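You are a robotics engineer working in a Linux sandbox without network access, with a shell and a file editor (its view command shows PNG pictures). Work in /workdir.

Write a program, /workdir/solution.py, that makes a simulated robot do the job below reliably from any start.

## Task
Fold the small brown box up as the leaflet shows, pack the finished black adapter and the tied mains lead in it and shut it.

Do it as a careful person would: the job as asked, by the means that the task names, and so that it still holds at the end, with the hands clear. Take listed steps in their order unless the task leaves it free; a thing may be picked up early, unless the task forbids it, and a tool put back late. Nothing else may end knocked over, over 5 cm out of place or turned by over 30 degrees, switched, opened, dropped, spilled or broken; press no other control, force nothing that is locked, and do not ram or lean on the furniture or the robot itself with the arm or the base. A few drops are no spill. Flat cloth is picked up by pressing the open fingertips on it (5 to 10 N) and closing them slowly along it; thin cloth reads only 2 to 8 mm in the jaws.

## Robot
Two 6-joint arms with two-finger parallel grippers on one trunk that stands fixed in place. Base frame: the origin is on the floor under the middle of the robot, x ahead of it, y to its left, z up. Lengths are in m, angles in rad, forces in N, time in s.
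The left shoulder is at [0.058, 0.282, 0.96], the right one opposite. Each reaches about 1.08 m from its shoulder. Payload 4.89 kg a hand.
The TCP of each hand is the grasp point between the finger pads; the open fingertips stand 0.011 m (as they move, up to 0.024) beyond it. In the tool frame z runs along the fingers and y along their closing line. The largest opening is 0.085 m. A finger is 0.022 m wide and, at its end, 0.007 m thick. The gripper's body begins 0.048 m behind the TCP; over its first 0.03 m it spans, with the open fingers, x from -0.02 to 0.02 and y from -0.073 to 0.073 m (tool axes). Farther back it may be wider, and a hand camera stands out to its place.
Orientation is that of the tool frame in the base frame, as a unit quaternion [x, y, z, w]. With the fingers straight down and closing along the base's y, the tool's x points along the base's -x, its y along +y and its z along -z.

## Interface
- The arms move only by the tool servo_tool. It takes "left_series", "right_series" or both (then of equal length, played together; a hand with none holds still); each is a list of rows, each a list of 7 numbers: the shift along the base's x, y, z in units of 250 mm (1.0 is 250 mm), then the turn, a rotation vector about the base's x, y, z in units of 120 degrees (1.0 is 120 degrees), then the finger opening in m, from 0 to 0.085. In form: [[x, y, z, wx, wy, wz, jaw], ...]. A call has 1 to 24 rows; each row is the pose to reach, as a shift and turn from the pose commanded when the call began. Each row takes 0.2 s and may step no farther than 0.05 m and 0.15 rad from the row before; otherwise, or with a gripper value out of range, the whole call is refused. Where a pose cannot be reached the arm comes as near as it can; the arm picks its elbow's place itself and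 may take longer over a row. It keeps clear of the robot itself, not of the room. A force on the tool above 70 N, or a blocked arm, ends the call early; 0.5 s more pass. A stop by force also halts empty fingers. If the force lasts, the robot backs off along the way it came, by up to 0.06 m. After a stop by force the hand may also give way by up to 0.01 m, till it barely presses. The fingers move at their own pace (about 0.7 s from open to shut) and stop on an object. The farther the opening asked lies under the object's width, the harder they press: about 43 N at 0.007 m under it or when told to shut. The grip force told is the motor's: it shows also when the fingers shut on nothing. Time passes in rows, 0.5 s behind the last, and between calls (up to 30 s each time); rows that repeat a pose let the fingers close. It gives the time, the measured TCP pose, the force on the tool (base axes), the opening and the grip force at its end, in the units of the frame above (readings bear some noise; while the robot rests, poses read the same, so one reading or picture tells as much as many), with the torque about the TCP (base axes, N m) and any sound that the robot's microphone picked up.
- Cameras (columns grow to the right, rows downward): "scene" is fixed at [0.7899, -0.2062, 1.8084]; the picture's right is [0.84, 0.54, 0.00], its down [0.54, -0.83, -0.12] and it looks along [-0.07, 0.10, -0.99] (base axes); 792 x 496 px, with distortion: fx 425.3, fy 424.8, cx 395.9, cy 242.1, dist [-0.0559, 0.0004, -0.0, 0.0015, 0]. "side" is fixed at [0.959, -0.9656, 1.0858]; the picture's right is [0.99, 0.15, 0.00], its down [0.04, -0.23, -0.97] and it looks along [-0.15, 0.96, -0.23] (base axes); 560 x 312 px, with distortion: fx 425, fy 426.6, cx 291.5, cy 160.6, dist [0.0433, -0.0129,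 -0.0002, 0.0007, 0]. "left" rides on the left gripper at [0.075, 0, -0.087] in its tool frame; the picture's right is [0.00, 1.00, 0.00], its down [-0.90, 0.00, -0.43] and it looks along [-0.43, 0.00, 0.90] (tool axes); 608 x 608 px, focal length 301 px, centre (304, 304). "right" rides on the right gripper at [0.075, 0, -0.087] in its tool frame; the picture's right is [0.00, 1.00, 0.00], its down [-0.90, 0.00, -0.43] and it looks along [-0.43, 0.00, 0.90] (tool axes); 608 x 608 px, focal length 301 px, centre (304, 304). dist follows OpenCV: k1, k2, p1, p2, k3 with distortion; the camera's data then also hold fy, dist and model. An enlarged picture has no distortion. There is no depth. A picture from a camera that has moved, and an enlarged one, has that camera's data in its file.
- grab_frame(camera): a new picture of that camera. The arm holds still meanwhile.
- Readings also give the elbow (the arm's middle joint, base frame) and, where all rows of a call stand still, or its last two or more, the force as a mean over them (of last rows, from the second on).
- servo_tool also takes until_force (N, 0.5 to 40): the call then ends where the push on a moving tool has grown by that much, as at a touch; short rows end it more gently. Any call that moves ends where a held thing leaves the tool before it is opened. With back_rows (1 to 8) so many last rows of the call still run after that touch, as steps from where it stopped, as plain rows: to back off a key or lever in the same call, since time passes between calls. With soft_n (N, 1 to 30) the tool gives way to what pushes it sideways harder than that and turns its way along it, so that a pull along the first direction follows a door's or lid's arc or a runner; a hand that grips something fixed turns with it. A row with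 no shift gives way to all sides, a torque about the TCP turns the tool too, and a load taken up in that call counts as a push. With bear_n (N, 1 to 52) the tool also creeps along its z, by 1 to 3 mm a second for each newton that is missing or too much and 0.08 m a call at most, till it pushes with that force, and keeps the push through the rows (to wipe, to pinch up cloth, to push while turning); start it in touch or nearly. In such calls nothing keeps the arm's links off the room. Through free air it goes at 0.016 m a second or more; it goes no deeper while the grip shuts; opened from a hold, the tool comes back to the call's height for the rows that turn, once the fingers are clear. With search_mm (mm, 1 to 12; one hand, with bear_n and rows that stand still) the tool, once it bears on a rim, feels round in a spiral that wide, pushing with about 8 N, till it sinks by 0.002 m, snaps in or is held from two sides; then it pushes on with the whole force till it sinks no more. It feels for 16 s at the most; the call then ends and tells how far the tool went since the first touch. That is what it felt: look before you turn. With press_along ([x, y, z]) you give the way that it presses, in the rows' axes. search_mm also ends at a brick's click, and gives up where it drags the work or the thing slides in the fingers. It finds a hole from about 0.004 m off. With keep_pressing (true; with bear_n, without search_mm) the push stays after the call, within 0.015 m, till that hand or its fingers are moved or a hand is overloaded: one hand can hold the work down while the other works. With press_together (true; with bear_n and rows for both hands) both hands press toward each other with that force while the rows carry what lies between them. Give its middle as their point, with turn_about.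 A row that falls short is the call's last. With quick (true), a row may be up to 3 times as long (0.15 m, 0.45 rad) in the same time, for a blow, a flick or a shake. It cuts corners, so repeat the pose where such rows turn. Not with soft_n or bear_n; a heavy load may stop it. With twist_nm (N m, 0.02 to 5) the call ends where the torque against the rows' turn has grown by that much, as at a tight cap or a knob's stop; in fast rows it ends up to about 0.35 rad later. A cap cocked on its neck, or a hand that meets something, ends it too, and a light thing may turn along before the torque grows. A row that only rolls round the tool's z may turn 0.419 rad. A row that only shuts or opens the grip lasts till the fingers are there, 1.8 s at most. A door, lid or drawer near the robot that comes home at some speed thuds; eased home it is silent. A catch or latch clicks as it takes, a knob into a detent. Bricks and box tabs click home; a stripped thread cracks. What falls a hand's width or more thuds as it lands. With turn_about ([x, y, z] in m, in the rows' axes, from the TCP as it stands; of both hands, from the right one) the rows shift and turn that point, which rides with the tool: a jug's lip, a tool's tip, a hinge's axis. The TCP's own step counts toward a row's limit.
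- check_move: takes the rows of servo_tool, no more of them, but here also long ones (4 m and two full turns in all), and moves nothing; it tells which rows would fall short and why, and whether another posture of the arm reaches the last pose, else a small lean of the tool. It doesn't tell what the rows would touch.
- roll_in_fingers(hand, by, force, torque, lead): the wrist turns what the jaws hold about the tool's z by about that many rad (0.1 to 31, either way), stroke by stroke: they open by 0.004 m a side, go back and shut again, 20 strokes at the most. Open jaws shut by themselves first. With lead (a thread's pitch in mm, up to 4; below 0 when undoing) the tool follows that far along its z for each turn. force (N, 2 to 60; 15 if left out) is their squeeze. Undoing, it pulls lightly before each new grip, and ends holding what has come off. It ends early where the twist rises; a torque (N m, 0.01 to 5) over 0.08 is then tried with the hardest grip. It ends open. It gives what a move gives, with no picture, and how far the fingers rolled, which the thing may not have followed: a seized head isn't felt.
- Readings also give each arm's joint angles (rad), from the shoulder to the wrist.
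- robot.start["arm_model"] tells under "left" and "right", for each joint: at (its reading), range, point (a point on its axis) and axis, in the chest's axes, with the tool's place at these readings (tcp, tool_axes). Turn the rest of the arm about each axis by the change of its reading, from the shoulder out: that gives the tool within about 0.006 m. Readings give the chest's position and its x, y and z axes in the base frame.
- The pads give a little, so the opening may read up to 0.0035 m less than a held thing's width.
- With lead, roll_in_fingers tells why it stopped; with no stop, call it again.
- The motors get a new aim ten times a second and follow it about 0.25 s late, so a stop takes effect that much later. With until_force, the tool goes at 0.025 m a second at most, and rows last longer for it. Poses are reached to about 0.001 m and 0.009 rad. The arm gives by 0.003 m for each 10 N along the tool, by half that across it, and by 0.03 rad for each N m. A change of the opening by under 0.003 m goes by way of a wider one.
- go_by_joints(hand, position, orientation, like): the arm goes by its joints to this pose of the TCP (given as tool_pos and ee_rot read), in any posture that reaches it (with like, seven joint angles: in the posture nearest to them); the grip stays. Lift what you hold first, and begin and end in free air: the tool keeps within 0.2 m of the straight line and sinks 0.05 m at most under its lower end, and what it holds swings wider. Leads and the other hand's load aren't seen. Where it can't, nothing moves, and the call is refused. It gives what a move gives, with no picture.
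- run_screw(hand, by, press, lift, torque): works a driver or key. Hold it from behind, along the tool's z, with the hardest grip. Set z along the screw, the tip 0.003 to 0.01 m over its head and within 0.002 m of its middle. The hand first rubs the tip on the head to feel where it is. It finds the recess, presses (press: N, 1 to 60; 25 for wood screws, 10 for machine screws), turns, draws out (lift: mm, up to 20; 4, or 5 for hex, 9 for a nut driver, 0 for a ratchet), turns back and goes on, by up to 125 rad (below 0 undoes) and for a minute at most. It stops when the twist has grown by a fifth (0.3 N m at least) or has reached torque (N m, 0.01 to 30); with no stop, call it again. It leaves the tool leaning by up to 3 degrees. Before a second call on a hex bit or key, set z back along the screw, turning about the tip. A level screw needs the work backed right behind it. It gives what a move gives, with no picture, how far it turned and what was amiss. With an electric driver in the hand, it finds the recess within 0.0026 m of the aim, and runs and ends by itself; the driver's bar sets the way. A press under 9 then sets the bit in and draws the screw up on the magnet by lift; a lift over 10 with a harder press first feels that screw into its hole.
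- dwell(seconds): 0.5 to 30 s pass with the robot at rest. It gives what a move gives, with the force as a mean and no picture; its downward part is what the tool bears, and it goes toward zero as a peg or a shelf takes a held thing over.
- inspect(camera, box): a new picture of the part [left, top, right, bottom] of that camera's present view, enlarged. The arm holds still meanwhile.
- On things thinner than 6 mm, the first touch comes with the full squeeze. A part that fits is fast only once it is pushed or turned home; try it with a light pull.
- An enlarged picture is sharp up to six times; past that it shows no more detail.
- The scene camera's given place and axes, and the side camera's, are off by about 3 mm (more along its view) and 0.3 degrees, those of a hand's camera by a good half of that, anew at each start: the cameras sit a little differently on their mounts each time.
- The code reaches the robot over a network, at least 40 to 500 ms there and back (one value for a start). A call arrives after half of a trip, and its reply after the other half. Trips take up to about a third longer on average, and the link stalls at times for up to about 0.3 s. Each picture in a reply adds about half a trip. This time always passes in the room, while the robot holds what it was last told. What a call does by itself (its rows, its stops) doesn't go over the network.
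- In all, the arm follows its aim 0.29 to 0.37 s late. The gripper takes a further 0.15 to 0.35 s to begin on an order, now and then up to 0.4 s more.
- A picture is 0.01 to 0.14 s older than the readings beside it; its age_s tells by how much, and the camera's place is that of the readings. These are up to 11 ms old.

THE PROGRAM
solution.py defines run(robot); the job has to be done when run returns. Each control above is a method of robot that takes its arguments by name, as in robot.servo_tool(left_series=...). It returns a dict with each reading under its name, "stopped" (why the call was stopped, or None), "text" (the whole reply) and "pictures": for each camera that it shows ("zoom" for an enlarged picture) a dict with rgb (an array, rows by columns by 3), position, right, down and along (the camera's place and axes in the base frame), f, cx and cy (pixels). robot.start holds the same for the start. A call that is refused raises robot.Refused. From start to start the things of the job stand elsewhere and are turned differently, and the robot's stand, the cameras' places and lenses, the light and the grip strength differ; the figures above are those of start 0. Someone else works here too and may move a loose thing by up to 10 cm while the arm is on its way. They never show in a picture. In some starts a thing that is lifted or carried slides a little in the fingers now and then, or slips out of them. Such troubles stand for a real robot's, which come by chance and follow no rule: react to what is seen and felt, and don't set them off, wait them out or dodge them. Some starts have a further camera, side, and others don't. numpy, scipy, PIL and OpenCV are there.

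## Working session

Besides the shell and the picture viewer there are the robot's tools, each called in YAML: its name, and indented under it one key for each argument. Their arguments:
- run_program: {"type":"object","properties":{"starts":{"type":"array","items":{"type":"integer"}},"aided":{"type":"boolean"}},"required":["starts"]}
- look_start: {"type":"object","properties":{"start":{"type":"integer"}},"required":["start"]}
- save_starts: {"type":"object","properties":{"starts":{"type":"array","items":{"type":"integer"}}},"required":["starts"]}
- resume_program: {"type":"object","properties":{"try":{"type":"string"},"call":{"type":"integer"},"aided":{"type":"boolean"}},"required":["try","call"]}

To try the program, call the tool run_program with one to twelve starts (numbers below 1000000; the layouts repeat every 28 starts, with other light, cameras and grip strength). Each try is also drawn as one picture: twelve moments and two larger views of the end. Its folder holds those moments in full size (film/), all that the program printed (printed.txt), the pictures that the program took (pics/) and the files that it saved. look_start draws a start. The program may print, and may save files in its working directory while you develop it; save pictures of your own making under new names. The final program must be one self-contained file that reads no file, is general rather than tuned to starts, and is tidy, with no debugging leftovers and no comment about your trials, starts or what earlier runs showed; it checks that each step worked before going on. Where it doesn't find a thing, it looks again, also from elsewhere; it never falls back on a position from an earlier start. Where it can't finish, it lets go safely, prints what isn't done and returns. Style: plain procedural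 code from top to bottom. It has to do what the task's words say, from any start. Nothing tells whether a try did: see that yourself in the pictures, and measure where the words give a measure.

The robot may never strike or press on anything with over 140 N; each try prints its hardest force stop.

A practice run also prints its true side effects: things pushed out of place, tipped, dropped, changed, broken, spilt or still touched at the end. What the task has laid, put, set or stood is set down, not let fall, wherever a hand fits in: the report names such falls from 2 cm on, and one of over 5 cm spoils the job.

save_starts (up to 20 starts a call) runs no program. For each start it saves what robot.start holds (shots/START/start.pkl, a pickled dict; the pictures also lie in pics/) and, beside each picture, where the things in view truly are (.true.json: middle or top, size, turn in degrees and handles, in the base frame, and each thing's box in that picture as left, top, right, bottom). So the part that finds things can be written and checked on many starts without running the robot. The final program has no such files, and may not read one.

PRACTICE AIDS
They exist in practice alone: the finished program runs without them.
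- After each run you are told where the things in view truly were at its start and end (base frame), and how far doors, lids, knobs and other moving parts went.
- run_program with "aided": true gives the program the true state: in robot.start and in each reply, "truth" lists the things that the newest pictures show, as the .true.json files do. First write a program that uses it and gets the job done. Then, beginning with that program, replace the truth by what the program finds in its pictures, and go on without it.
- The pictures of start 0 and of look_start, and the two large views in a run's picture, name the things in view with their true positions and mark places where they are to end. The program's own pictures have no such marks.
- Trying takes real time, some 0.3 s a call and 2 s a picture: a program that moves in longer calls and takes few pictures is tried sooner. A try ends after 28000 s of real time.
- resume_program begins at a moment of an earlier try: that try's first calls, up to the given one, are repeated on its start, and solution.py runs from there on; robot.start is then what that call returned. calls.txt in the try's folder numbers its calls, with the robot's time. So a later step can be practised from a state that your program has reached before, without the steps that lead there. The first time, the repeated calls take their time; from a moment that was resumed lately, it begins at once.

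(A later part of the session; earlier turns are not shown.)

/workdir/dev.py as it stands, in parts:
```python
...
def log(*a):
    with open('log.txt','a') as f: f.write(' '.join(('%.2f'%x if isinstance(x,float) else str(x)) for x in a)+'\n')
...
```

run_program:
  starts: [112,113,114,115,116,117,118,119,120,121,122,123]
  aided: true

```text
start 112: the program ran to its end; ended at 826 s after 303 calls; force stops 0; side effects: none; picture: runs/050_start112/film.png
truly, at the start (base frame, m): small brown box middle [0.701, -0.053, 0.741], turned -113.0 degrees; finished black adapter middle [1.051, -0.259, 0.764], turned 167.0 degrees; small brown box inside top [0.702, -0.054, 0.742], turned -113.0 degrees; tied mains lead middle [0.632, 0.242, 0.754], turned 117.0 degrees; line lamp switch rocker middle [0.873, 0.307, 1.193], turned to 7.0 degrees (shut -7.0, open 7.0); small brown box right back ear middle [0.739, -0.193, 0.741], turned to 0.0 degrees (shut 90.0, open 0.0); small brown box right side middle [0.656, -0.158, 0.741], turned to -0.0 degrees (shut 90.0, open 0.0); small brown box left front ear middle [0.664, 0.086, 0.741], turned to -0.0 degrees (shut 90.0, open 0.0); small brown box right lid wing middle [0.826, -0.219, 0.741], turned to 0.0 degrees (shut 90.0, open 0.0); small brown box right front ear middle [0.575, -0.123, 0.741], turned to -0.0 degrees (shut 90.0, open 0.0); small brown box left side middle [0.746, 0.052, 0.741], turned to -0.0 degrees (shut 90.0, open 0.0); leaflet middle [0.93, 0.113, 0.883], turned -44.0 degrees; small brown box back wall middle [0.784, -0.089, 0.741], turned to -0.0 degrees (shut 90.0, open 0.0); small brown box inner wall middle [0.563, 0.006, 0.741], turned to -0.0 degrees (shut 90.0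, open 0.0); small brown box wall top middle [0.59, -0.006, 0.741], turned to -0.0 degrees (shut 90.0, open 0.0); small brown box lid middle [0.864, -0.123, 0.741], turned to -0.0 degrees (shut 90.0, open 0.0)
truly, at the end (base frame, m): small brown box middle [0.707, -0.002, 0.741], turned -147.0 degrees; finished black adapter middle [0.694, 0.016, 0.765], turned 127.0 degrees; small brown box inside top [0.708, -0.003, 0.742], turned -147.0 degrees; tied mains lead middle [0.726, -0.034, 0.756], turned -147.0 degrees; small brown box wall top middle [0.675, 0.048, 0.797], turned to 87.1 degrees (shut 90.0, open 0.0); small brown box front wall middle [0.674, 0.05, 0.769], turned to 89.5 degrees (shut 90.0, open 0.0); small brown box lid middle [0.71, -0.006, 0.794], turned to 92.9 degrees (shut 90.0, open 0.0); small brown box inner wall middle [0.677, 0.046, 0.77], turned to 92.1 degrees (shut 90.0, open 0.0); small brown box lid flap middle [0.678, 0.043, 0.768], turned to 87.2 degrees (shut 90.0, open 0.0); line lamp switch rocker middle [0.873, 0.307, 1.193], turned to 7.0 degrees (shut -7.0, open 7.0); small brown box right front ear middle [0.628, 0.018, 0.768], turned to 89.6 degrees (shut 90.0, open 0.0); small brown box left front ear middle [0.722, 0.079, 0.768], turned to 89.6 degrees (shut 90.0, open 0.0); small brown box right lid wing middle [0.64, -0.048, 0.773], turned to 91.9 degrees (shut 90.0, open 0.0); small brown box left lid wing middle [0.777, 0.041, 0.773], turned to 91.2 degrees (shut 90.0, open 0.0); small brown box right side middle [0.636, -0.049, 0.769], turned to 91.3 degrees (shut 90.0, open 0.0); small brown box left side middle [0.78, 0.044, 0.769], turned to 90.5 degrees (shut 90.0, open 0.0)
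truly, parts that move: line lamp switch rocker turns from -7 (shut) to 7 (open) degrees: 7 at the start, 7 to 7 on the way, 7 at the end; small brown box right back ear turns from 90 (shut) to 0 (open) degrees: 0 at the start, -74.1 to 150.1 on the way, 89.6 at the end; small brown box right side turns from 90 (shut) to 0 (open) degrees: -0 at the start, -0 to 162 on the way, 91.3 at the end; small brown box left front ear turns from 90 (shut) to 0 (open) degrees: -0 at the start, -71.1 to 150 on the way, 89.6 at the end; small brown box right lid wing turns from 90 (shut) to 0 (open) degrees: 0 at the start, 0 to 154.5 on the way, 91.9 at the end; small brown box right front ear turns from 90 (shut) to 0 (open) degrees: -0 at the start, -74.2 to 150.1 on the way, 89.6 at the end; small brown box left side turns from 90 (shut) to 0 (open) degrees: -0 at the start, -0 to 161 on the way, 90.5 at the end; small brown box back wall turns from 90 (shut) to 0 (open) degrees: -0 at the start, -1.7 to 90.4 on the way, 89.7 at the end

start 113: the program ran to its end; ended at 831 s after 304 calls; force stops 0; side effects: none; picture: runs/050_start113/film.png
truly, at the start (base frame, m): small brown box middle [0.636, -0.123, 0.741], turned 52.0 degrees; finished black adapter middle [0.957, -0.31, 0.764], turned -23.0 degrees; small brown box inside top [0.635, -0.122, 0.742], turned 52.0 degrees; tied mains lead middle [0.383, 0.116, 0.754], turned 34.0 degrees; small brown box right lid wing middle [0.558, 0.07, 0.741], turned to 0.0 degrees (shut 90.0, open 0.0); small brown box right back ear middle [0.636, 0.021, 0.741], turned to 0.0 degrees (shut 90.0, open 0.0); small brown box lid middle [0.497, -0.014, 0.741], turned to -0.0 degrees (shut 90.0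, open 0.0); small brown box lid flap middle [0.432, 0.037, 0.741], turned to -0.0 degrees (shut 90.0, open 0.0); small brown box back wall middle [0.565, -0.067, 0.741], turned to -0.0 degrees (shut 90.0, open 0.0); small brown box left side middle [0.565, -0.213, 0.741], turned to -0.0 degrees (shut 90.0, open 0.0); small brown box left front ear middle [0.635, -0.268, 0.741], turned to -0.0 degrees (shut 90.0, open 0.0); small brown box right side middle [0.706, -0.034, 0.741], turned to -0.0 degrees (shut 90.0, open 0.0); small brown box left lid wing middle [0.43, -0.093, 0.741], turned to 0.0 degrees (shut 90.0, open 0.0); small brown box left back ear middle [0.495, -0.157, 0.741], turned to 0.0 degrees (shut 90.0, open 0.0); leaflet middle [0.853, 0.019, 0.883], turned -43.0 degrees; small brown box front wall middle [0.706, -0.179, 0.741], turned to -0.0 degrees (shut 90.0, open 0.0)
truly, at the end (base frame, m): small brown box middle [0.653, -0.112, 0.741], turned 47.0 degrees; finished black adapter middle [0.667, -0.128, 0.765], turned -43.0 degrees; small brown box inside top [0.653, -0.112, 0.742], turned 47.0 degrees; tied mains lead middle [0.629, -0.084, 0.756], turned 46.0 degrees; line lamp switch rocker middle [0.802, 0.237, 1.193], turned to 7.0 degrees (shut -7.0, open 7.0); small brown box right back ear middle [0.648, -0.031, 0.768], turned to 89.6 degrees (shut 90.0, open 0.0); small brown box back wall middle [0.608, -0.069, 0.769], turned to 87.9 degrees (shut 90.0, open 0.0); small brown box lid middle [0.649, -0.109, 0.797], turned to 92.4 degrees (shut 90.0, open 0.0); small brown box wall top middle [0.697, -0.154, 0.797], turned to 87.6 degrees (shut 90.0, open 0.0); small brown box left back ear middle [0.571, -0.112, 0.768], turned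 to 89.6 degrees (shut 90.0, open 0.0); small brown box right lid wing middle [0.708, -0.052, 0.776], turned to 93.0 degrees (shut 90.0, open 0.0); small brown box right side middle [0.712, -0.05, 0.769], turned to 91.3 degrees (shut 90.0, open 0.0); small brown box front wall middle [0.699, -0.155, 0.769], turned to 89.5 degrees (shut 90.0, open 0.0); small brown box lid flap middle [0.692, -0.149, 0.772], turned to 87.5 degrees (shut 90.0, open 0.0); small brown box inner wall middle [0.695, -0.152, 0.769], turned to 91.7 degrees (shut 90.0, open 0.0); small brown box right front ear middle [0.735, -0.113, 0.768], turned to 89.6 degrees (shut 90.0, open 0.0)
truly, parts that move: small brown box right lid wing turns from 90 (shut) to 0 (open) degrees: 0 at the start, 0 to 156 on the way, 93 at the end; small brown box right back ear turns from 90 (shut) to 0 (open) degrees: 0 at the start, -72 to 149.6 on the way, 89.6 at the end; small brown box lid turns from 90 (shut) to 0 (open) degrees: -0 at the start, -0.7 to 92.5 on the way, 92.4 at the end; small brown box lid flap turns from 90 (shut) to 0 (open) degrees: -0 at the start, -0 to 124.1 on the way, 87.5 at the end; small brown box back wall turns from 90 (shut) to 0 (open) degrees: -0 at the start, -0.7 to 90.4 on the way, 87.9 at the end; small brown box left side turns from 90 (shut) to 0 (open) degrees: -0 at the start, -0 to 160.5 on the way, 91.3 at the end; small brown box left front ear turns from 90 (shut) to 0 (open) degrees: -0 at the start, -69.4 to 150 on the way, 89.6 at the end; small brown box right side turns from 90 (shut) to 0 (open) degrees: -0 at the start, -0 to 161.2 on the way, 91.3 at the end

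start 114: the program ran to its end; ended at 849 s after 284 calls; force stops 0; side effects: none; picture: runs/050_start114/film.png
truly, at the start (base frame, m): small brown box middle [0.677, 0.073, 0.741], turned 82.0 degrees; finished black adapter middle [0.993, -0.192, 0.764], turned 74.0 degrees; small brown box inside top [0.676, 0.073, 0.742], turned 82.0 degrees; tied mains lead middle [0.561, 0.328, 0.754], turned 20.0 degrees; small brown box right lid wing middle [0.512, 0.199, 0.741], turned to 0.0 degrees (shut 90.0, open 0.0); small brown box right back ear middle [0.604, 0.198, 0.741], turned to 0.0 degrees (shut 90.0, open 0.0); small brown box lid middle [0.502, 0.096, 0.741], turned to -0.0 degrees (shut 90.0, open 0.0); small brown box right side middle [0.692, 0.186, 0.741], turned to -0.0 degrees (shut 90.0, open 0.0); small brown box back wall middle [0.588, 0.085, 0.741], turned to -0.0 degrees (shut 90.0, open 0.0); small brown box lid flap middle [0.421, 0.107, 0.741], turned to -0.0 degrees (shut 90.0, open 0.0); small brown box right front ear middle [0.78, 0.174, 0.741], turned to -0.0 degrees (shut 90.0, open 0.0); small brown box left front ear middle [0.751, -0.051, 0.741], turned to -0.0 degrees (shut 90.0, open 0.0); small brown box left lid wing middle [0.485, -0.006, 0.741], turned to 0.0 degrees (shut 90.0, open 0.0); small brown box left side middle [0.662, -0.04, 0.741], turned to -0.0 degrees (shut 90.0, open 0.0); small brown box left back ear middle [0.574, -0.028, 0.741], turned to 0.0 degrees (shut 90.0, open 0.0); small brown box front wall middle [0.767, 0.061, 0.741], turned to -0.0 degrees (shut 90.0, open 0.0)
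truly, at the end (base frame, m): small brown box middle [0.728, 0.008, 0.741], turned 35.0 degrees; finished black adapter middle [0.738, -0.008, 0.765], turned -56.0 degrees; small brown box inside top [0.727, 0.009, 0.742], turned 35.0 degrees; tied mains lead middle [0.708, 0.038, 0.756], turned 35.0 degrees; small brown box wall top middle [0.762, -0.041, 0.797], turned to 87.3 degrees (shut 90.0, open 0.0); small brown box lid flap middle [0.758, -0.036, 0.772], turned to 87.5 degrees (shut 90.0, open 0.0); small brown box front wall middle [0.763, -0.043, 0.769], turned to 89.5 degrees (shut 90.0, open 0.0); small brown box lid middle [0.725, 0.013, 0.797], turned to 92.4 degrees (shut 90.0, open 0.0); small brown box inner wall middle [0.76, -0.039, 0.77], turned to 91.9 degrees (shut 90.0, open 0.0); line lamp switch rocker middle [0.838, 0.413, 1.193], turned to 7.0 degrees (shut -7.0, open 7.0); small brown box left front ear middle [0.716, -0.073, 0.768], turned to 89.6 degrees (shut 90.0, open 0.0); small brown box right front ear middle [0.808, -0.009, 0.768], turned to 89.6 degrees (shut 90.0, open 0.0); small brown box left lid wing middle [0.659, -0.037, 0.776], turned to 91.6 degrees (shut 90.0, open 0.0); small brown box right lid wing middle [0.794, 0.057, 0.776], turned to 92.6 degrees (shut 90.0, open 0.0); small brown box left side middle [0.658, -0.041, 0.769], turned to 91.2 degrees (shut 90.0, open 0.0); small brown box right side middle [0.798, 0.057, 0.769], turned to 91.3 degrees (shut 90.0, open 0.0)
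truly, parts that move: small brown box right lid wing turns from 90 (shut) to 0 (open) degrees: 0 at the start, 0 to 155.7 on the way, 92.6 at the end; small brown box right back ear turns from 90 (shut) to 0 (open) degrees: 0 at the start, -71.6 to 150 on the way, 89.6 at the end; small brown box lid turns from 90 (shut) to 0 (open) degrees: -0 at the start, -0.7 to 92.7 on the way, 92.4 at the end; small brown box right side turns from 90 (shut) to 0 (open) degrees: -0 at the start, -0 to 161.1 on the way, 91.3 at the end; small brown box back wall turns from 90 (shut) to 0 (open) degrees: -0 at the start, -0.4 to 90.4 on the way, 87.9 at the end; small brown box lid flap turns from 90 (shut) to 0 (open) degrees: -0 at the start, -0 to 125 on the way, 87.5 at the end; small brown box right front ear turns from 90 (shut) to 0 (open) degrees: -0 at the start, -71.7 to 150.1 on the way, 89.6 at the end; small brown box left front ear turns from 90 (shut) to 0 (open) degrees: -0 at the start, -71.9 to 149.9 on the way, 89.6 at the end

start 115: the program ran to its end; ended at 914 s after 291 calls; force stops 0; side effects: none; picture: runs/050_start115/film.png
truly, at the start (base frame, m): small brown box middle [0.724, -0.144, 0.741], turned 71.0 degrees; finished black adapter middle [0.907, -0.317, 0.764], turned -150.0 degrees; small brown box inside top [0.722, -0.143, 0.742], turned 71.0 degrees; tied mains lead middle [0.433, 0.162, 0.754], turned 87.0 degrees; small brown box right lid wing middle [0.586, 0.011, 0.741], turned to 0.0 degrees (shut 90.0, open 0.0); leaflet middle [0.83, 0.104, 0.883], turned -41.0 degrees; small brown box right back ear middle [0.675, -0.008, 0.741], turned to 0.0 degrees (shut 90.0, open 0.0); small brown box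 left lid wing middle [0.52, -0.184, 0.741], turned to 0.0 degrees (shut 90.0, open 0.0); small brown box lid flap middle [0.478, -0.061, 0.741], turned to -0.0 degrees (shut 90.0, open 0.0); small brown box lid middle [0.556, -0.088, 0.741], turned to -0.0 degrees (shut 90.0, open 0.0); small brown box left back ear middle [0.603, -0.223, 0.741], turned to 0.0 degrees (shut 90.0, open 0.0); small brown box back wall middle [0.638, -0.115, 0.741], turned to -0.0 degrees (shut 90.0, open 0.0); small brown box left side middle [0.687, -0.252, 0.741], turned to -0.0 degrees (shut 90.0, open 0.0); small brown box right side middle [0.76, -0.036, 0.741], turned to -0.0 degrees (shut 90.0, open 0.0); small brown box left front ear middle [0.772, -0.28, 0.741], turned to -0.0 degrees (shut 90.0, open 0.0); small brown box right front ear middle [0.844, -0.064, 0.741], turned to -0.0 degrees (shut 90.0, open 0.0)
truly, at the end (base frame, m): small brown box middle [0.687, -0.15, 0.741], turned 34.0 degrees; finished black adapter middle [0.697, -0.166, 0.765], turned -52.0 degrees; small brown box inside top [0.686, -0.149, 0.742], turned 34.0 degrees; tied mains lead middle [0.663, -0.121, 0.756], turned 34.0 degrees; small brown box wall top middle [0.721, -0.199, 0.797], turned to 87.4 degrees (shut 90.0, open 0.0); small brown box right front ear middle [0.767, -0.168, 0.768], turned to 89.6 degrees (shut 90.0, open 0.0); small brown box lid flap middle [0.717, -0.194, 0.772], turned to 87.4 degrees (shut 90.0, open 0.0); small brown box front wall middle [0.722, -0.201, 0.769], turned to 89.5 degrees (shut 90.0, open 0.0); small brown box lid middle [0.684, -0.145, 0.796], turned to 92.5 degrees (shut 90.0, open 0.0); small brown box inner wall middle [0.719, -0.197,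 0.77], turned to 91.8 degrees (shut 90.0, open 0.0); small brown box right lid wing middle [0.753, -0.101, 0.776], turned to 91.5 degrees (shut 90.0, open 0.0); small brown box right side middle [0.757, -0.102, 0.769], turned to 91.3 degrees (shut 90.0, open 0.0); small brown box left front ear middle [0.674, -0.231, 0.768], turned to 89.6 degrees (shut 90.0, open 0.0); small brown box left lid wing middle [0.618, -0.194, 0.776], turned to 92.0 degrees (shut 90.0, open 0.0); small brown box right back ear middle [0.699, -0.069, 0.768], turned to 89.6 degrees (shut 90.0, open 0.0); small brown box back wall middle [0.651, -0.098, 0.769], turned to 87.9 degrees (shut 90.0, open 0.0)
truly, parts that move: small brown box right lid wing turns from 90 (shut) to 0 (open) degrees: 0 at the start, 0 to 153.3 on the way, 91.5 at the end; small brown box right back ear turns from 90 (shut) to 0 (open) degrees: 0 at the start, -68.8 to 150.4 on the way, 89.6 at the end; small brown box left lid wing turns from 90 (shut) to 0 (open) degrees: 0 at the start, 0 to 154.3 on the way, 92 at the end; small brown box lid flap turns from 90 (shut) to 0 (open) degrees: -0 at the start, -0 to 125.9 on the way, 87.4 at the end; small brown box lid turns from 90 (shut) to 0 (open) degrees: -0 at the start, -0.7 to 92.6 on the way, 92.5 at the end; small brown box left back ear turns from 90 (shut) to 0 (open) degrees: 0 at the start, -73.2 to 150.2 on the way, 89.6 at the end; small brown box back wall turns from 90 (shut) to 0 (open) degrees: -0 at the start, -1.1 to 90.4 on the way, 87.9 at the end; small brown box left side turns from 90 (shut) to 0 (open) degrees: -0 at the start, -0 to 161.5 on the way, 91.3 at the end

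start 116: the program ran to its end; ended at 825 s after 292 calls; force stops 0; side effects: none; picture: runs/050_start116/film.png
truly, at the start (base frame, m): small brown box middle [0.626, -0.001, 0.741], turned 60.0 degrees; finished black adapter middle [0.836, -0.162, 0.764], turned -175.0 degrees; small brown box inside top [0.625, 0.0, 0.742], turned 60.0 degrees; tied mains lead middle [0.535, 0.414, 0.754], turned -81.0 degrees; small brown box right lid wing middle [0.521, 0.179, 0.741], turned to 0.0 degrees (shut 90.0, open 0.0); small brown box right back ear middle [0.605, 0.142, 0.741], turned to 0.0 degrees (shut 90.0, open 0.0); small brown box left side middle [0.569, -0.1, 0.741], turned to -0.0 degrees (shut 90.0, open 0.0); small brown box left front ear middle [0.646, -0.144, 0.741], turned to -0.0 degrees (shut 90.0, open 0.0); leaflet middle [0.827, 0.24, 0.883], turned -44.0 degrees; small brown box left back ear middle [0.492, -0.055, 0.741], turned to 0.0 degrees (shut 90.0, open 0.0); small brown box lid middle [0.473, 0.087, 0.741], turned to -0.0 degrees (shut 90.0, open 0.0); small brown box lid flap middle [0.401, 0.129, 0.741], turned to -0.0 degrees (shut 90.0, open 0.0); small brown box right side middle [0.683, 0.098, 0.741], turned to -0.0 degrees (shut 90.0, open 0.0); small brown box back wall middle [0.548, 0.044, 0.741], turned to -0.0 degrees (shut 90.0, open 0.0); small brown box left lid wing middle [0.418, -0.001, 0.741], turned to 0.0 degrees (shut 90.0, open 0.0); small brown box front wall middle [0.704, -0.046, 0.741], turned to -0.0 degrees (shut 90.0, open 0.0)
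truly, at the end (base frame, m): small brown box middle [0.678, -0.009, 0.741], turned 35.0 degrees; finished black adapter middle [0.682, -0.023, 0.765], turned -55.0 degrees; small brown box inside top [0.677, -0.008, 0.742], turned 35.0 degrees; tied mains lead middle [0.656, 0.021, 0.756], turned 39.0 degrees; small brown box wall top middle [0.712, -0.058, 0.797], turned to 87.4 degrees (shut 90.0, open 0.0); small brown box right front ear middle [0.758, -0.026, 0.768], turned to 89.6 degrees (shut 90.0, open 0.0); small brown box lid flap middle [0.708, -0.053, 0.772], turned to 87.4 degrees (shut 90.0, open 0.0); small brown box front wall middle [0.713, -0.06, 0.769], turned to 89.5 degrees (shut 90.0, open 0.0); small brown box inner wall middle [0.71, -0.056, 0.77], turned to 91.8 degrees (shut 90.0, open 0.0); small brown box lid middle [0.674, -0.004, 0.796], turned to 92.5 degrees (shut 90.0, open 0.0); small brown box left front ear middle [0.666, -0.09, 0.768], turned to 89.6 degrees (shut 90.0, open 0.0); small brown box right lid wing middle [0.743, 0.04, 0.776], turned to 91.5 degrees (shut 90.0, open 0.0); small brown box right side middle [0.748, 0.04, 0.769], turned to 91.2 degrees (shut 90.0, open 0.0); small brown box left lid wing middle [0.609, -0.053, 0.776], turned to 92.9 degrees (shut 90.0, open 0.0); small brown box left side middle [0.607, -0.058, 0.769], turned to 91.2 degrees (shut 90.0, open 0.0); small brown box back wall middle [0.641, 0.043, 0.769], turned to 87.9 degrees (shut 90.0, open 0.0)
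truly, parts that move: small brown box right lid wing turns from 90 (shut) to 0 (open) degrees: 0 at the start, 0 to 153.8 on the way, 91.5 at the end; small brown box right back ear turns from 90 (shut) to 0 (open) degrees: 0 at the start, -68.6 to 148.9 on the way, 89.6 at the end; small brown box left side turns from 90 (shut) to 0 (open) degrees: -0 at the start, -0 to 160.9 on the way, 91.2 at the end; small brown box left front ear turns from 90 (shut) to 0 (open) degrees: -0 at the start, -70.8 to 149.9 on the way, 89.6 at the end; small brown box left back ear turns from 90 (shut) to 0 (open) degrees: 0 at the start, -70.7 to 149.8 on the way, 89.6 at the end; small brown box lid turns from 90 (shut) to 0 (open) degrees: -0 at the start, -0.2 to 92.7 on the way, 92.5 at the end; small brown box lid flap turns from 90 (shut) to 0 (open) degrees: -0 at the start, -0 to 125.1 on the way, 87.4 at the end; small brown box right side turns from 90 (shut) to 0 (open) degrees: -0 at the start, -0 to 160.3 on the way, 91.2 at the end

start 117: the program ran to its end; ended at 952 s after 314 calls; force stops 0; side effects: none; picture: runs/050_start117/film.png
truly, at the start (base frame, m): small brown box middle [0.7, 0.018, 0.741], turned 45.0 degrees; finished black adapter middle [0.912, -0.262, 0.764], turned -82.0 degrees; small brown box inside top [0.699, 0.019, 0.742], turned 45.0 degrees; tied mains lead middle [0.445, 0.191, 0.754], turned -110.0 degrees; line lamp switch rocker middle [0.838, 0.343, 1.193], turned to 7.0 degrees (shut -7.0, open 7.0); leaflet middle [0.824, 0.254, 0.883], turned -48.0 degrees; small brown box right lid wing middle [0.647, 0.218, 0.741], turned to 0.0 degrees (shut 90.0, open 0.0); small brown box right back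 ear middle [0.718, 0.161, 0.741], turned to 0.0 degrees (shut 90.0, open 0.0); small brown box lid flap middle [0.518, 0.202, 0.741], turned to -0.0 degrees (shut 90.0, open 0.0); small brown box lid middle [0.576, 0.143, 0.741], turned to -0.0 degrees (shut 90.0, open 0.0); small brown box back wall middle [0.636, 0.082, 0.741], turned to -0.0 degrees (shut 90.0, open 0.0); small brown box right side middle [0.781, 0.098, 0.741], turned to -0.0 degrees (shut 90.0, open 0.0); small brown box left lid wing middle [0.5, 0.073, 0.741], turned to 0.0 degrees (shut 90.0, open 0.0)
truly, at the end (base frame, m): small brown box middle [0.724, -0.066, 0.741], turned 36.0 degrees; finished black adapter middle [0.736, -0.083, 0.765], turned -50.0 degrees; small brown box inside top [0.723, -0.065, 0.742], turned 36.0 degrees; tied mains lead middle [0.701, -0.037, 0.756], turned 36.0 degrees; small brown box wall top middle [0.759, -0.115, 0.797], turned to 87.4 degrees (shut 90.0, open 0.0); small brown box lid flap middle [0.755, -0.109, 0.773], turned to 87.6 degrees (shut 90.0, open 0.0); small brown box lid middle [0.72, -0.061, 0.797], turned to 92.3 degrees (shut 90.0, open 0.0); small brown box front wall middle [0.76, -0.116, 0.769], turned to 89.5 degrees (shut 90.0, open 0.0); small brown box inner wall middle [0.757, -0.112, 0.77], turned to 91.9 degrees (shut 90.0, open 0.0); small brown box right front ear middle [0.804, -0.081, 0.768], turned to 89.6 degrees (shut 90.0, open 0.0); line lamp switch rocker middle [0.838, 0.343, 1.193], turned to 7.0 degrees (shut -7.0, open 7.0); small brown box left front ear middle [0.713, -0.148, 0.769], turned to 89.6 degrees (shut 90.0, open 0.0); small brown box right lid wing middle [0.788, -0.016, 0.776], turned to 92.7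 degrees (shut 90.0, open 0.0); leaflet middle [0.824, 0.254, 0.883], turned -48.0 degrees; small brown box right side middle [0.793, -0.016, 0.769], turned to 91.3 degrees (shut 90.0, open 0.0); small brown box left lid wing middle [0.656, -0.112, 0.776], turned to 92.4 degrees (shut 90.0, open 0.0)
truly, parts that move: line lamp switch rocker turns from -7 (shut) to 7 (open) degrees: 7 at the start, 7 to 7 on the way, 7 at the end; small brown box right lid wing turns from 90 (shut) to 0 (open) degrees: 0 at the start, 0 to 155.2 on the way, 92.7 at the end; small brown box right back ear turns from 90 (shut) to 0 (open) degrees: 0 at the start, -71.7 to 150.2 on the way, 89.6 at the end; small brown box lid flap turns from 90 (shut) to 0 (open) degrees: -0 at the start, -0 to 125.6 on the way, 87.6 at the end; small brown box lid turns from 90 (shut) to 0 (open) degrees: -0 at the start, -0.7 to 92.6 on the way, 92.3 at the end; small brown box back wall turns from 90 (shut) to 0 (open) degrees: -0 at the start, -0.4 to 90.4 on the way, 87.9 at the end; small brown box right side turns from 90 (shut) to 0 (open) degrees: -0 at the start, -0 to 161.1 on the way, 91.3 at the end; small brown box left lid wing turns from 90 (shut) to 0 (open) degrees: 0 at the start, 0 to 154.9 on the way, 92.4 at the end

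start 118: the program ran to its end; ended at 1002 s after 355 calls; force stops 0; side effects: none; picture: runs/050_start118/film.png
truly, at the start (base frame, m): small brown box middle [0.395, -0.409, 0.741], turned 1.0 degrees; finished black adapter middle [0.521, -0.691, 0.764], turned -16.0 degrees; small brown box inside top [0.395, -0.407, 0.742], turned 1.0 degrees; tied mains lead middle [0.375, -0.027, 0.754], turned 176.0 degrees; line lamp switch rocker middle [0.785, -0.2, 1.193], turned to 7.0 degrees (shut -7.0, open 7.0); small brown box front wall middle [0.396, -0.499, 0.741], turned to -0.0 degrees (shut 90.0, open 0.0); small brown box wall top middle [0.397, -0.529, 0.741], turned to -0.0 degrees (shut 90.0, open 0.0); small brown box right side middle [0.509, -0.406, 0.741], turned to -0.0 degrees (shut 90.0, open 0.0); small brown box right front ear middle [0.51, -0.495, 0.741], turned to -0.0 degrees (shut 90.0, open 0.0); small brown box inner wall middle [0.398, -0.559, 0.741], turned to -0.0 degrees (shut 90.0, open 0.0); small brown box back wall middle [0.393, -0.318, 0.741], turned to -0.0 degrees (shut 90.0, open 0.0); small brown box left side middle [0.28, -0.411, 0.741], turned to -0.0 degrees (shut 90.0, open 0.0); small brown box left front ear middle [0.283, -0.5, 0.741], turned to -0.0 degrees (shut 90.0, open 0.0); small brown box right back ear middle [0.506, -0.317, 0.741], turned to 0.0 degrees (shut 90.0, open 0.0); small brown box left back ear middle [0.279, -0.322, 0.741], turned to 0.0 degrees (shut 90.0, open 0.0); leaflet middle [0.709, -0.32, 0.883], turned -91.0 degrees
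truly, at the end (base frame, m): small brown box middle [0.468, -0.265, 0.741], turned -5.0 degrees; finished black adapter middle [0.466, -0.281, 0.765], turned -98.0 degrees; small brown box inside top [0.468, -0.264, 0.742], turned -5.0 degrees; tied mains lead middle [0.469, -0.23, 0.756], turned -5.0 degrees; small brown box lid flap middle [0.475, -0.178, 0.907], turned to 75.0 degrees (shut 90.0, open 0.0); small brown box lid middle [0.476, -0.16, 0.841], turned to 37.5 degrees (shut 90.0, open 0.0); small brown box left lid wing middle [0.392, -0.174, 0.846], turned to 89.2 degrees (shut 90.0, open 0.0); small brown box right lid wing middle [0.557, -0.188, 0.846], turned to 88.5 degrees (shut 90.0, open 0.0); small brown box back wall middle [0.474, -0.184, 0.762], turned to 47.5 degrees (shut 90.0, open 0.0); small brown box left back ear middle [0.417, -0.2, 0.768], turned to 89.6 degrees (shut 90.0, open 0.0); small brown box right back ear middle [0.529, -0.21, 0.768], turned to 89.0 degrees (shut 90.0, open 0.0); small brown box wall top middle [0.462, -0.325, 0.797], turned to 91.1 degrees (shut 90.0, open 0.0); line lamp switch rocker middle [0.785, -0.2, 1.193], turned to 7.0 degrees (shut -7.0, open 7.0); small brown box left side middle [0.382, -0.258, 0.769], turned to 91.2 degrees (shut 90.0, open 0.0); small brown box right side middle [0.553, -0.272, 0.769], turned to 90.8 degrees (shut 90.0, open 0.0); small brown box inner wall middle [0.463, -0.322, 0.769], turned to 88.2 degrees (shut 90.0, open 0.0)
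truly, parts that move: line lamp switch rocker turns from -7 (shut) to 7 (open) degrees: 7 at the start, 7 to 7 on the way, 7 at the end; small brown box front wall turns from 90 (shut) to 0 (open) degrees: -0 at the start, -0.1 to 90.5 on the way, 89.5 at the end; small brown box wall top turns from 90 (shut) to 0 (open) degrees: -0 at the start, -0 to 102.5 on the way, 91.1 at the end; small brown box right side turns from 90 (shut) to 0 (open) degrees: -0 at the start, -0 to 161 on the way, 90.8 at the end; small brown box right front ear turns from 90 (shut) to 0 (open) degrees: -0 at the start, -71.4 to 149.7 on the way, 89.6 at the end; small brown box inner wall turns from 90 (shut) to 0 (open) degrees: -0 at the start, -0 to 106.2 on the way, 88.2 at the end; small brown box back wall turns from 90 (shut) to 0 (open) degrees: -0 at the start, -0.4 to 90.6 on the way, 47.5 at the end; small brown box left side turns from 90 (shut) to 0 (open) degrees: -0 at the start, -0 to 160.8 on the way, 91.2 at the end

start 119: the program ran to its end; ended at 812 s after 303 calls; force stops 0; side effects: none; picture: runs/050_start119/film.png
truly, at the start (base frame, m): small brown box middle [0.59, -0.025, 0.741], turned 38.0 degrees; finished black adapter middle [0.537, -0.296, 0.764], turned -155.0 degrees; small brown box inside top [0.589, -0.024, 0.742], turned 38.0 degrees; tied mains lead middle [0.506, 0.328, 0.754], turned -15.0 degrees; small brown box inner wall middle [0.681, -0.144, 0.741], turned to -0.0 degrees (shut 90.0, open 0.0); small brown box left front ear middle [0.554, -0.165, 0.741], turned to -0.0 degrees (shut 90.0, open 0.0); small brown box wall top middle [0.663, -0.12, 0.741], turned to -0.0 degrees (shut 90.0, open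 0.0); small brown box front wall middle [0.644, -0.096, 0.741], turned to -0.0 degrees (shut 90.0, open 0.0); leaflet middle [0.842, -0.05, 0.883], turned -94.0 degrees; small brown box right lid wing middle [0.562, 0.181, 0.741], turned to 0.0 degrees (shut 90.0, open 0.0); small brown box left side middle [0.499, -0.094, 0.741], turned to -0.0 degrees (shut 90.0, open 0.0); small brown box right back ear middle [0.626, 0.115, 0.741], turned to 0.0 degrees (shut 90.0, open 0.0); line lamp switch rocker middle [0.935, 0.15, 1.193], turned to 7.0 degrees (shut -7.0, open 7.0); small brown box right front ear middle [0.734, -0.026, 0.741], turned to -0.0 degrees (shut 90.0, open 0.0); small brown box lid flap middle [0.432, 0.181, 0.741], turned to -0.0 degrees (shut 90.0, open 0.0); small brown box lid middle [0.482, 0.115, 0.741], turned to -0.0 degrees (shut 90.0, open 0.0)
truly, at the end (base frame, m): small brown box middle [0.572, -0.082, 0.741], turned -1.0 degrees; finished black adapter middle [0.573, -0.104, 0.765], turned -89.0 degrees; small brown box inside top [0.572, -0.081, 0.742], turned -1.0 degrees; tied mains lead middle [0.571, -0.045, 0.756], turned 0.0 degrees; small brown box wall top middle [0.571, -0.142, 0.797], turned to 90.3 degrees (shut 90.0, open 0.0); line lamp switch rocker middle [0.935, 0.15, 1.193], turned to 7.0 degrees (shut -7.0, open 7.0); small brown box right front ear middle [0.627, -0.143, 0.768], turned to 89.6 degrees (shut 90.0, open 0.0); small brown box front wall middle [0.571, -0.144, 0.769], turned to 89.5 degrees (shut 90.0, open 0.0); small brown box lid flap middle [0.571, -0.136, 0.772], turned to 87.3 degrees (shut 90.0, open 0.0); small brown box inner wall middle [0.571, -0.139, 0.769], turned to 89.0 degrees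 (shut 90.0, open 0.0); small brown box lid middle [0.572, -0.076, 0.796], turned to 92.6 degrees (shut 90.0, open 0.0); small brown box left front ear middle [0.515, -0.141, 0.768], turned to 89.6 degrees (shut 90.0, open 0.0); small brown box right lid wing middle [0.654, -0.081, 0.775], turned to 92.4 degrees (shut 90.0, open 0.0); small brown box right side middle [0.658, -0.083, 0.769], turned to 90.8 degrees (shut 90.0, open 0.0); small brown box left lid wing middle [0.49, -0.078, 0.775], turned to 92.5 degrees (shut 90.0, open 0.0); small brown box right back ear middle [0.629, -0.023, 0.768], turned to 89.6 degrees (shut 90.0, open 0.0)
truly, parts that move: small brown box inner wall turns from 90 (shut) to 0 (open) degrees: -0 at the start, -0 to 104.8 on the way, 89 at the end; small brown box left front ear turns from 90 (shut) to 0 (open) degrees: -0 at the start, -72 to 150.2 on the way, 89.6 at the end; small brown box wall top turns from 90 (shut) to 0 (open) degrees: -0 at the start, -0 to 102.3 on the way, 90.3 at the end; small brown box front wall turns from 90 (shut) to 0 (open) degrees: -0 at the start, -0.1 to 90.5 on the way, 89.5 at the end; small brown box right lid wing turns from 90 (shut) to 0 (open) degrees: 0 at the start, 0 to 155.5 on the way, 92.4 at the end; small brown box left side turns from 90 (shut) to 0 (open) degrees: -0 at the start, -0 to 161.2 on the way, 90.5 at the end; small brown box right back ear turns from 90 (shut) to 0 (open) degrees: 0 at the start, -71.3 to 149.8 on the way, 89.6 at the end; line lamp switch rocker turns from -7 (shut) to 7 (open) degrees: 7 at the start, 7 to 7 on the way, 7 at the end

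start 120: the program ran to its end; ended at 845 s after 317 calls; force stops 1, the hardest at 70 N; side effects: none; picture: runs/050_start120/film.png
truly, at the start (base frame, m): small brown box middle [0.439, -0.484, 0.741], turned 32.0 degrees; finished black adapter middle [0.532, -0.769, 0.764], turned -90.0 degrees; small brown box inside top [0.438, -0.483, 0.742], turned 32.0 degrees; tied mains lead middle [0.372, -0.047, 0.754], turned 168.0 degrees; white adapter cover middle [0.38, -1.012, 0.749], turned 3.0 degrees; line lamp switch rocker middle [0.785, -0.25, 1.193], turned to 7.0 degrees (shut -7.0, open 7.0); white adapter cover middle [0.474, -1.018, 0.749], turned -2.0 degrees; small brown box right lid wing middle [0.432, -0.276, 0.741], turned to 0.0 degrees (shut 90.0, open 0.0); white adapter cover middle [0.568, -1.01, 0.749], turned 1.0 degrees; small brown box right back ear middle [0.488, -0.348, 0.741], turned to 0.0 degrees (shut 90.0, open 0.0); white coiled lead middle [0.331, -1.176, 0.745], turned -175.0 degrees; small brown box left front ear middle [0.389, -0.619, 0.741], turned to -0.0 degrees (shut 90.0, open 0.0); open white adapter middle [0.512, -1.155, 0.764], turned -90.0 degrees; leaflet middle [0.686, -0.44, 0.883], turned -90.0 degrees
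truly, at the end (base frame, m): small brown box middle [0.419, -0.361, 0.741], turned -2.0 degrees; finished black adapter middle [0.419, -0.382, 0.765], turned -93.0 degrees; small brown box inside top [0.419, -0.359, 0.742], turned -2.0 degrees; tied mains lead middle [0.419, -0.324, 0.756], turned -3.0 degrees; small brown box lid middle [0.419, -0.355, 0.796], turned to 92.6 degrees (shut 90.0, open 0.0); small brown box right back ear middle [0.477, -0.303, 0.768], turned to 89.6 degrees (shut 90.0, open 0.0); small brown box back wall middle [0.421, -0.298, 0.769], turned to 87.9 degrees (shut 90.0, open 0.0); line lamp switch rocker middle [0.785, -0.25, 1.193], turned to 7.0 degrees (shut -7.0, open 7.0); small brown box right lid wing middle [0.5, -0.362, 0.775], turned to 92.1 degrees (shut 90.0, open 0.0); small brown box left back ear middle [0.365, -0.298, 0.768], turned to 89.6 degrees (shut 90.0, open 0.0); small brown box right side middle [0.504, -0.364, 0.769], turned to 91.3 degrees (shut 90.0, open 0.0); small brown box wall top middle [0.416, -0.421, 0.797], turned to 90.5 degrees (shut 90.0, open 0.0); small brown box left lid wing middle [0.338, -0.355, 0.776], turned to 94.2 degrees (shut 90.0, open 0.0); small brown box left side middle [0.333, -0.357, 0.769], turned to 91.3 degrees (shut 90.0, open 0.0); leaflet middle [0.686, -0.441, 0.883], turned -90.0 degrees; small brown box lid flap middle [0.416, -0.414, 0.772], turned to 87.3 degrees (shut 90.0, open 0.0)
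truly, parts that move: line lamp switch rocker turns from -7 (shut) to 7 (open) degrees: 7 at the start, 7 to 7 on the way, 7 at the end; small brown box right lid wing turns from 90 (shut) to 0 (open) degrees: 0 at the start, 0 to 154.5 on the way, 92.1 at the end; small brown box right back ear turns from 90 (shut) to 0 (open) degrees: 0 at the start, -72.5 to 149.9 on the way, 89.6 at the end; small brown box left front ear turns from 90 (shut) to 0 (open) degrees: -0 at the start, -69.4 to 150.2 on the way, 89.6 at the end; small brown box back wall turns from 90 (shut) to 0 (open) degrees: -0 at the start, -1 to 90.4 on the way, 87.9 at the end; small brown box left back ear turns from 90 (shut) to 0 (open) degrees: 0 at the start, -69.4 to 150 on the way, 89.6 at the end; small brown box lid turns from 90 (shut) to 0 (open) degrees: -0 at the start, -0.2 to 92.7 on the way, 92.6 at the end; small brown box left side turns from 90 (shut) to 0 (open) degrees: -0 at the start, -0 to 160.5 on the way, 91.3 at the end

start 121: the program ran to its end; ended at 801 s after 287 calls; force stops 0; side effects: none; picture: runs/050_start121/film.png
truly, at the start (base frame, m): small brown box middle [0.56, -0.099, 0.741], turned -126.0 degrees; finished black adapter middle [1.005, -0.345, 0.764], turned 34.0 degrees; small brown box inside top [0.561, -0.1, 0.742], turned -126.0 degrees; tied mains lead middle [0.482, 0.213, 0.754], turned -124.0 degrees; line lamp switch rocker middle [0.767, 0.272, 1.193], turned to 7.0 degrees (shut -7.0, open 7.0); small brown box right lid wing middle [0.644, -0.289, 0.741], turned to 0.0 degrees (shut 90.0, open 0.0); small brown box left front ear middle [0.555, 0.045, 0.741], turned to -0.0 degrees (shut 90.0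, open 0.0); small brown box right back ear middle [0.564, -0.244, 0.741], turned to 0.0 degrees (shut 90.0, open 0.0); small brown box left side middle [0.627, -0.007, 0.741], turned to -0.0 degrees (shut 90.0, open 0.0); leaflet middle [0.879, 0.032, 0.883], turned -45.0 degrees; small brown box right side middle [0.492, -0.191, 0.741], turned to -0.0 degrees (shut 90.0, open 0.0); small brown box lid middle [0.702, -0.203, 0.741], turned to -0.0 degrees (shut 90.0, open 0.0); small brown box wall top middle [0.462, -0.028, 0.741], turned to -0.0 degrees (shut 90.0, open 0.0); small brown box inner wall middle [0.438, -0.01, 0.741], turned to -0.0 degrees (shut 90.0, open 0.0); small brown box lid flap middle [0.769, -0.252, 0.741], turned to -0.0 degrees (shut 90.0, open 0.0); small brown box front wall middle [0.487, -0.046, 0.741], turned to -0.0 degrees (shut 90.0, open 0.0)
truly, at the end (base frame, m): small brown box middle [0.615, -0.068, 0.741], turned -138.0 degrees; finished black adapter middle [0.598, -0.053, 0.765], turned 134.0 degrees; small brown box inside top [0.616, -0.069, 0.742], turned -138.0 degrees; tied mains lead middle [0.639, -0.093, 0.756], turned -137.0 degrees; small brown box wall top middle [0.575, -0.023, 0.797], turned to 87.3 degrees (shut 90.0, open 0.0); line lamp switch rocker middle [0.767, 0.272, 1.193], turned to 7.0 degrees (shut -7.0, open 7.0); small brown box front wall middle [0.573, -0.022, 0.769], turned to 89.5 degrees (shut 90.0, open 0.0); small brown box left front ear middle [0.616, 0.014, 0.768], turned to 89.6 degrees (shut 90.0, open 0.0); small brown box lid flap middle [0.579, -0.028, 0.771], turned to 87.4 degrees (shut 90.0, open 0.0); small brown box inner wall middle [0.577, -0.026, 0.77], turned to 92.0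 degrees (shut 90.0, open 0.0); small brown box lid middle [0.619, -0.072, 0.796], turned to 92.6 degrees (shut 90.0, open 0.0); small brown box right front ear middle [0.533, -0.061, 0.768], turned to 89.6 degrees (shut 90.0, open 0.0); leaflet middle [0.879, 0.032, 0.883], turned -45.0 degrees; small brown box left lid wing middle [0.677, -0.015, 0.775], turned to 93.2 degrees (shut 90.0, open 0.0); small brown box left side middle [0.678, -0.011, 0.769], turned to 91.3 degrees (shut 90.0, open 0.0); small brown box right lid wing middle [0.556, -0.124, 0.775], turned to 92.3 degrees (shut 90.0, open 0.0)
truly, parts that move: line lamp switch rocker turns from -7 (shut) to 7 (open) degrees: 7 at the start, 7 to 7 on the way, 7 at the end; small brown box right lid wing turns from 90 (shut) to 0 (open) degrees: 0 at the start, 0 to 154.7 on the way, 92.3 at the end; small brown box left front ear turns from 90 (shut) to 0 (open) degrees: -0 at the start, -70.4 to 149.8 on the way, 89.6 at the end; small brown box right back ear turns from 90 (shut) to 0 (open) degrees: 0 at the start, -69.1 to 150.7 on the way, 89.8 at the end; small brown box left side turns from 90 (shut) to 0 (open) degrees: -0 at the start, -0 to 160.8 on the way, 91.3 at the end; small brown box right side turns from 90 (shut) to 0 (open) degrees: -0 at the start, -0 to 160.4 on the way, 91.3 at the end; small brown box lid turns from 90 (shut) to 0 (open) degrees: -0 at the start, -0.2 to 92.6 on the way, 92.6 at the end; small brown box wall top turns from 90 (shut) to 0 (open) degrees: -0 at the start, -0 to 102.3 on the way, 87.3 at the end

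start 122: the program ran to its end; ended at 985 s after 324 calls; force stops 0; side effects: none; picture: runs/050_start122/film.png
truly, at the start (base frame, m): small brown box middle [0.7, -0.009, 0.741], turned 56.0 degrees; finished black adapter middle [0.915, -0.227, 0.764], turned -128.0 degrees; small brown box inside top [0.699, -0.008, 0.742], turned 56.0 degrees; tied mains lead middle [0.55, 0.319, 0.754], turned -105.0 degrees; small brown box right lid wing middle [0.607, 0.177, 0.741], turned to 0.0 degrees (shut 90.0, open 0.0); small brown box lid flap middle [0.484, 0.135, 0.741], turned to -0.0 degrees (shut 90.0, open 0.0); small brown box lid middle [0.553, 0.089, 0.741], turned to -0.0 degrees (shut 90.0, open 0.0); small brown box left front ear middle [0.711, -0.153, 0.741], turned to -0.0 degrees (shut 90.0, open 0.0); small brown box left side middle [0.637, -0.104, 0.741], turned to -0.0 degrees (shut 90.0, open 0.0); small brown box right back ear middle [0.689, 0.136, 0.741], turned to 0.0 degrees (shut 90.0, open 0.0); small brown box left back ear middle [0.563, -0.054, 0.741], turned to 0.0 degrees (shut 90.0, open 0.0); small brown box back wall middle [0.625, 0.041, 0.741], turned to -0.0 degrees (shut 90.0, open 0.0); line lamp switch rocker middle [0.838, 0.413, 1.193], turned to 7.0 degrees (shut -7.0, open 7.0); small brown box left lid wing middle [0.493, 0.005, 0.741], turned to 0.0 degrees (shut 90.0, open 0.0); small brown box right side middle [0.763, 0.086, 0.741], turned to -0.0 degrees (shut 90.0, open 0.0); small brown box front wall middle [0.775, -0.059, 0.741], turned to -0.0 degrees (shut 90.0, open 0.0)
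truly, at the end (base frame, m): small brown box middle [0.707, 0.032, 0.741], turned 34.0 degrees; finished black adapter middle [0.717, 0.014, 0.765], turned -54.0 degrees; small brown box inside top [0.706, 0.033, 0.742], turned 34.0 degrees; tied mains lead middle [0.681, 0.063, 0.756], turned 34.0 degrees; small brown box wall top middle [0.741, -0.017, 0.797], turned to 87.8 degrees (shut 90.0, open 0.0); line lamp switch rocker middle [0.838, 0.413, 1.193], turned to 7.0 degrees (shut -7.0, open 7.0); small brown box lid flap middle [0.737, -0.012, 0.774], turned to 88.1 degrees (shut 90.0, open 0.0); small brown box front wall middle [0.742, -0.019, 0.769], turned to 89.5 degrees (shut 90.0, open 0.0); small brown box inner wall middle [0.739, -0.015, 0.769], turned to 91.5 degrees (shut 90.0, open 0.0); small brown box left front ear middle [0.694, -0.049, 0.769], turned to 89.6 degrees (shut 90.0, open 0.0); small brown box lid middle [0.704, 0.037, 0.797], turned to 91.8 degrees (shut 90.0, open 0.0); small brown box right front ear middle [0.787, 0.015, 0.768], turned to 89.6 degrees (shut 90.0, open 0.0); small brown box back wall middle [0.671, 0.084, 0.769], turned to 87.8 degrees (shut 90.0, open 0.0); small brown box right back ear middle [0.719, 0.113, 0.768], turned to 89.6 degrees (shut 90.0, open 0.0); small brown box left back ear middle [0.626, 0.05, 0.769], turned to 89.5 degrees (shut 90.0, open 0.0); small brown box right lid wing middle [0.773, 0.08, 0.776], turned to 93.0 degrees (shut 90.0, open 0.0)
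truly, parts that move: small brown box right lid wing turns from 90 (shut) to 0 (open) degrees: 0 at the start, 0 to 155.8 on the way, 93 at the end; small brown box lid flap turns from 90 (shut) to 0 (open) degrees: -0 at the start, -0 to 125.4 on the way, 88.1 at the end; small brown box lid turns from 90 (shut) to 0 (open) degrees: -0 at the start, -0.2 to 92.1 on the way, 91.8 at the end; small brown box left front ear turns from 90 (shut) to 0 (open) degrees: -0 at the start, -69.2 to 150.1 on the way, 89.6 at the end; small brown box left side turns from 90 (shut) to 0 (open) degrees: -0 at the start, -0 to 160.4 on the way, 89.4 at the end; small brown box right back ear turns from 90 (shut) to 0 (open) degrees: 0 at the start, -71.4 to 150.6 on the way, 89.6 at the end; small brown box left back ear turns from 90 (shut) to 0 (open) degrees: 0 at the start, -69.1 to 149.8 on the way, 89.5 at the end; small brown box back wall turns from 90 (shut) to 0 (open) degrees: -0 at the start, -0.2 to 90.4 on the way, 87.8 at the end

start 123: the program ran to its end; ended at 869 s after 311 calls; force stops 0; side effects: none; picture: runs/050_start123/film.png
truly, at the start (base frame, m): small brown box middle [0.474, -0.402, 0.741], turned 3.0 degrees; finished black adapter middle [0.531, -0.71, 0.764], turned 81.0 degrees; small brown box inside top [0.474, -0.401, 0.742], turned 3.0 degrees; tied mains lead middle [0.556, -0.047, 0.754], turned 12.0 degrees; white adapter cover middle [0.43, -0.962, 0.749], turned 3.0 degrees; small brown box lid flap middle [0.462, -0.143, 0.741], turned to -0.0 degrees (shut 90.0, open 0.0); small brown box right lid wing middle [0.569, -0.218, 0.741], turned to 0.0 degrees (shut 90.0, open 0.0); white adapter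 cover middle [0.524, -0.968, 0.749], turned -2.0 degrees; small brown box lid middle [0.466, -0.225, 0.741], turned to -0.0 degrees (shut 90.0, open 0.0); small brown box inner wall middle [0.481, -0.552, 0.741], turned to -0.0 degrees (shut 90.0, open 0.0); line lamp switch rocker middle [0.835, -0.2, 1.193], turned to 7.0 degrees (shut -7.0, open 7.0); small brown box left front ear middle [0.364, -0.496, 0.741], turned to -0.0 degrees (shut 90.0, open 0.0); small brown box wall top middle [0.479, -0.522, 0.741], turned to -0.0 degrees (shut 90.0, open 0.0); small brown box left lid wing middle [0.363, -0.227, 0.741], turned to 0.0 degrees (shut 90.0, open 0.0); small brown box right back ear middle [0.584, -0.308, 0.741], turned to 0.0 degrees (shut 90.0, open 0.0); white coiled lead middle [0.381, -1.126, 0.745], turned -175.0 degrees
truly, at the end (base frame, m): small brown box middle [0.482, -0.34, 0.741], turned -16.0 degrees; finished black adapter middle [0.476, -0.36, 0.765], turned -104.0 degrees; small brown box inside top [0.482, -0.338, 0.742], turned -16.0 degrees; tied mains lead middle [0.491, -0.304, 0.756], turned -15.0 degrees; line lamp switch rocker middle [0.835, -0.2, 1.193], turned to 7.0 degrees (shut -7.0, open 7.0); small brown box back wall middle [0.499, -0.279, 0.769], turned to 87.9 degrees (shut 90.0, open 0.0); small brown box lid middle [0.484, -0.334, 0.797], turned to 92.3 degrees (shut 90.0, open 0.0); small brown box left back ear middle [0.444, -0.267, 0.768], turned to 89.6 degrees (shut 90.0, open 0.0); small brown box right back ear middle [0.552, -0.297, 0.768], turned to 89.6 degrees (shut 90.0, open 0.0); small brown box wall top middle [0.466, -0.397, 0.797], turned to 91.1 degrees (shut 90.0, open 0.0); small brown box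 left lid wing middle [0.404, -0.315, 0.776], turned to 92.3 degrees (shut 90.0, open 0.0); small brown box right front ear middle [0.52, -0.412, 0.768], turned to 89.6 degrees (shut 90.0, open 0.0); small brown box right lid wing middle [0.561, -0.359, 0.776], turned to 92.6 degrees (shut 90.0, open 0.0); small brown box left side middle [0.4, -0.317, 0.769], turned to 91.0 degrees (shut 90.0, open 0.0); small brown box front wall middle [0.465, -0.4, 0.769], turned to 89.5 degrees (shut 90.0, open 0.0); small brown box right side middle [0.564, -0.363, 0.769], turned to 91.3 degrees (shut 90.0, open 0.0)
truly, parts that move: small brown box lid flap turns from 90 (shut) to 0 (open) degrees: -0 at the start, -0 to 124.2 on the way, 87.6 at the end; small brown box right lid wing turns from 90 (shut) to 0 (open) degrees: 0 at the start, 0 to 155.3 on the way, 92.6 at the end; small brown box lid turns from 90 (shut) to 0 (open) degrees: -0 at the start, -0.7 to 92.5 on the way, 92.3 at the end; small brown box inner wall turns from 90 (shut) to 0 (open) degrees: -0 at the start, -0 to 105.7 on the way, 88.2 at the end; line lamp switch rocker turns from -7 (shut) to 7 (open) degrees: 7 at the start, 7 to 7 on the way, 7 at the end; small brown box left front ear turns from 90 (shut) to 0 (open) degrees: -0 at the start, -71.5 to 150.1 on the way, 89.6 at the end; small brown box wall top turns from 90 (shut) to 0 (open) degrees: -0 at the start, -0 to 102.2 on the way, 91.1 at the end; small brown box left lid wing turns from 90 (shut) to 0 (open) degrees: 0 at the start, 0 to 154.8 on the way, 92.3 at the end
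```

```bash
cd /workdir && cat > tr.sh <<'E'
#!/bin/bash
# only the troubles of runs NNN
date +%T
for d in /workdir/runs/$1*; do echo "== $(basename $d) $(grep -c '^B slid' $d/log.txt) slides"; grep -E "^(P |TB|   !|B lane False|C .* False|S NOTSEEN)" $d/log.txt | grep -v "heard: a click\|heard: .*click\|folded, packed" | grep -vE "(turn_ear|roll_front|stand_lid).*left the tool" | cut -c1-${2:-210}; done
E
chmod +x tr.sh; ./tr.sh 050
```

```text
01:14:47
== 050_start112 2 slides
== 050_start113 1 slides
== 050_start114 1 slides
== 050_start115 1 slides
== 050_start116 1 slides
== 050_start117 1 slides
== 050_start118 1 slides
P Trouble as I tried to shut the lid: the flap did not go in behind the front wall
P Trouble as I tried to shut the lid: the flap did not go in behind the front wall
P Trouble as I tried to shut the lid: an arm fell short of its aim
P Trouble as I tried to shut the lid: an arm fell short of its aim
P Trouble as I tried to shut the lid: an arm fell short of its aim
P Stopped: could not shut the lid. Not done: shut the lid.
== 050_start119 1 slides
P Trouble as I tried to pack the adapter: the fingers met something on their way down to the adapter
== 050_start120 2 slides
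   ! 50 109 fold_up>scoop  r [-155.9 -39.9 -0.4] F[-0.4 2.5 6.2] j0.0 LS=9 stopped in row 4 (right hand): the force on the tool passed its limit at 70 N (the readings are from after the stop); the commanded pos
P Trouble as I tried to fold up the left side: stopped in row 4 (right hand): the force on the tool passed its limit at 70 N (the readings are from after the stop); the commanded pose is now the measured one
== 050_start121 1 slides
== 050_start122 1 slides
P Trouble as I tried to roll the front wall over the ears: the fingers did not close on the adapter
== 050_start123 1 slides
P Trouble as I tried to pack the adapter: the fingers met something on their way down to the adapter
```

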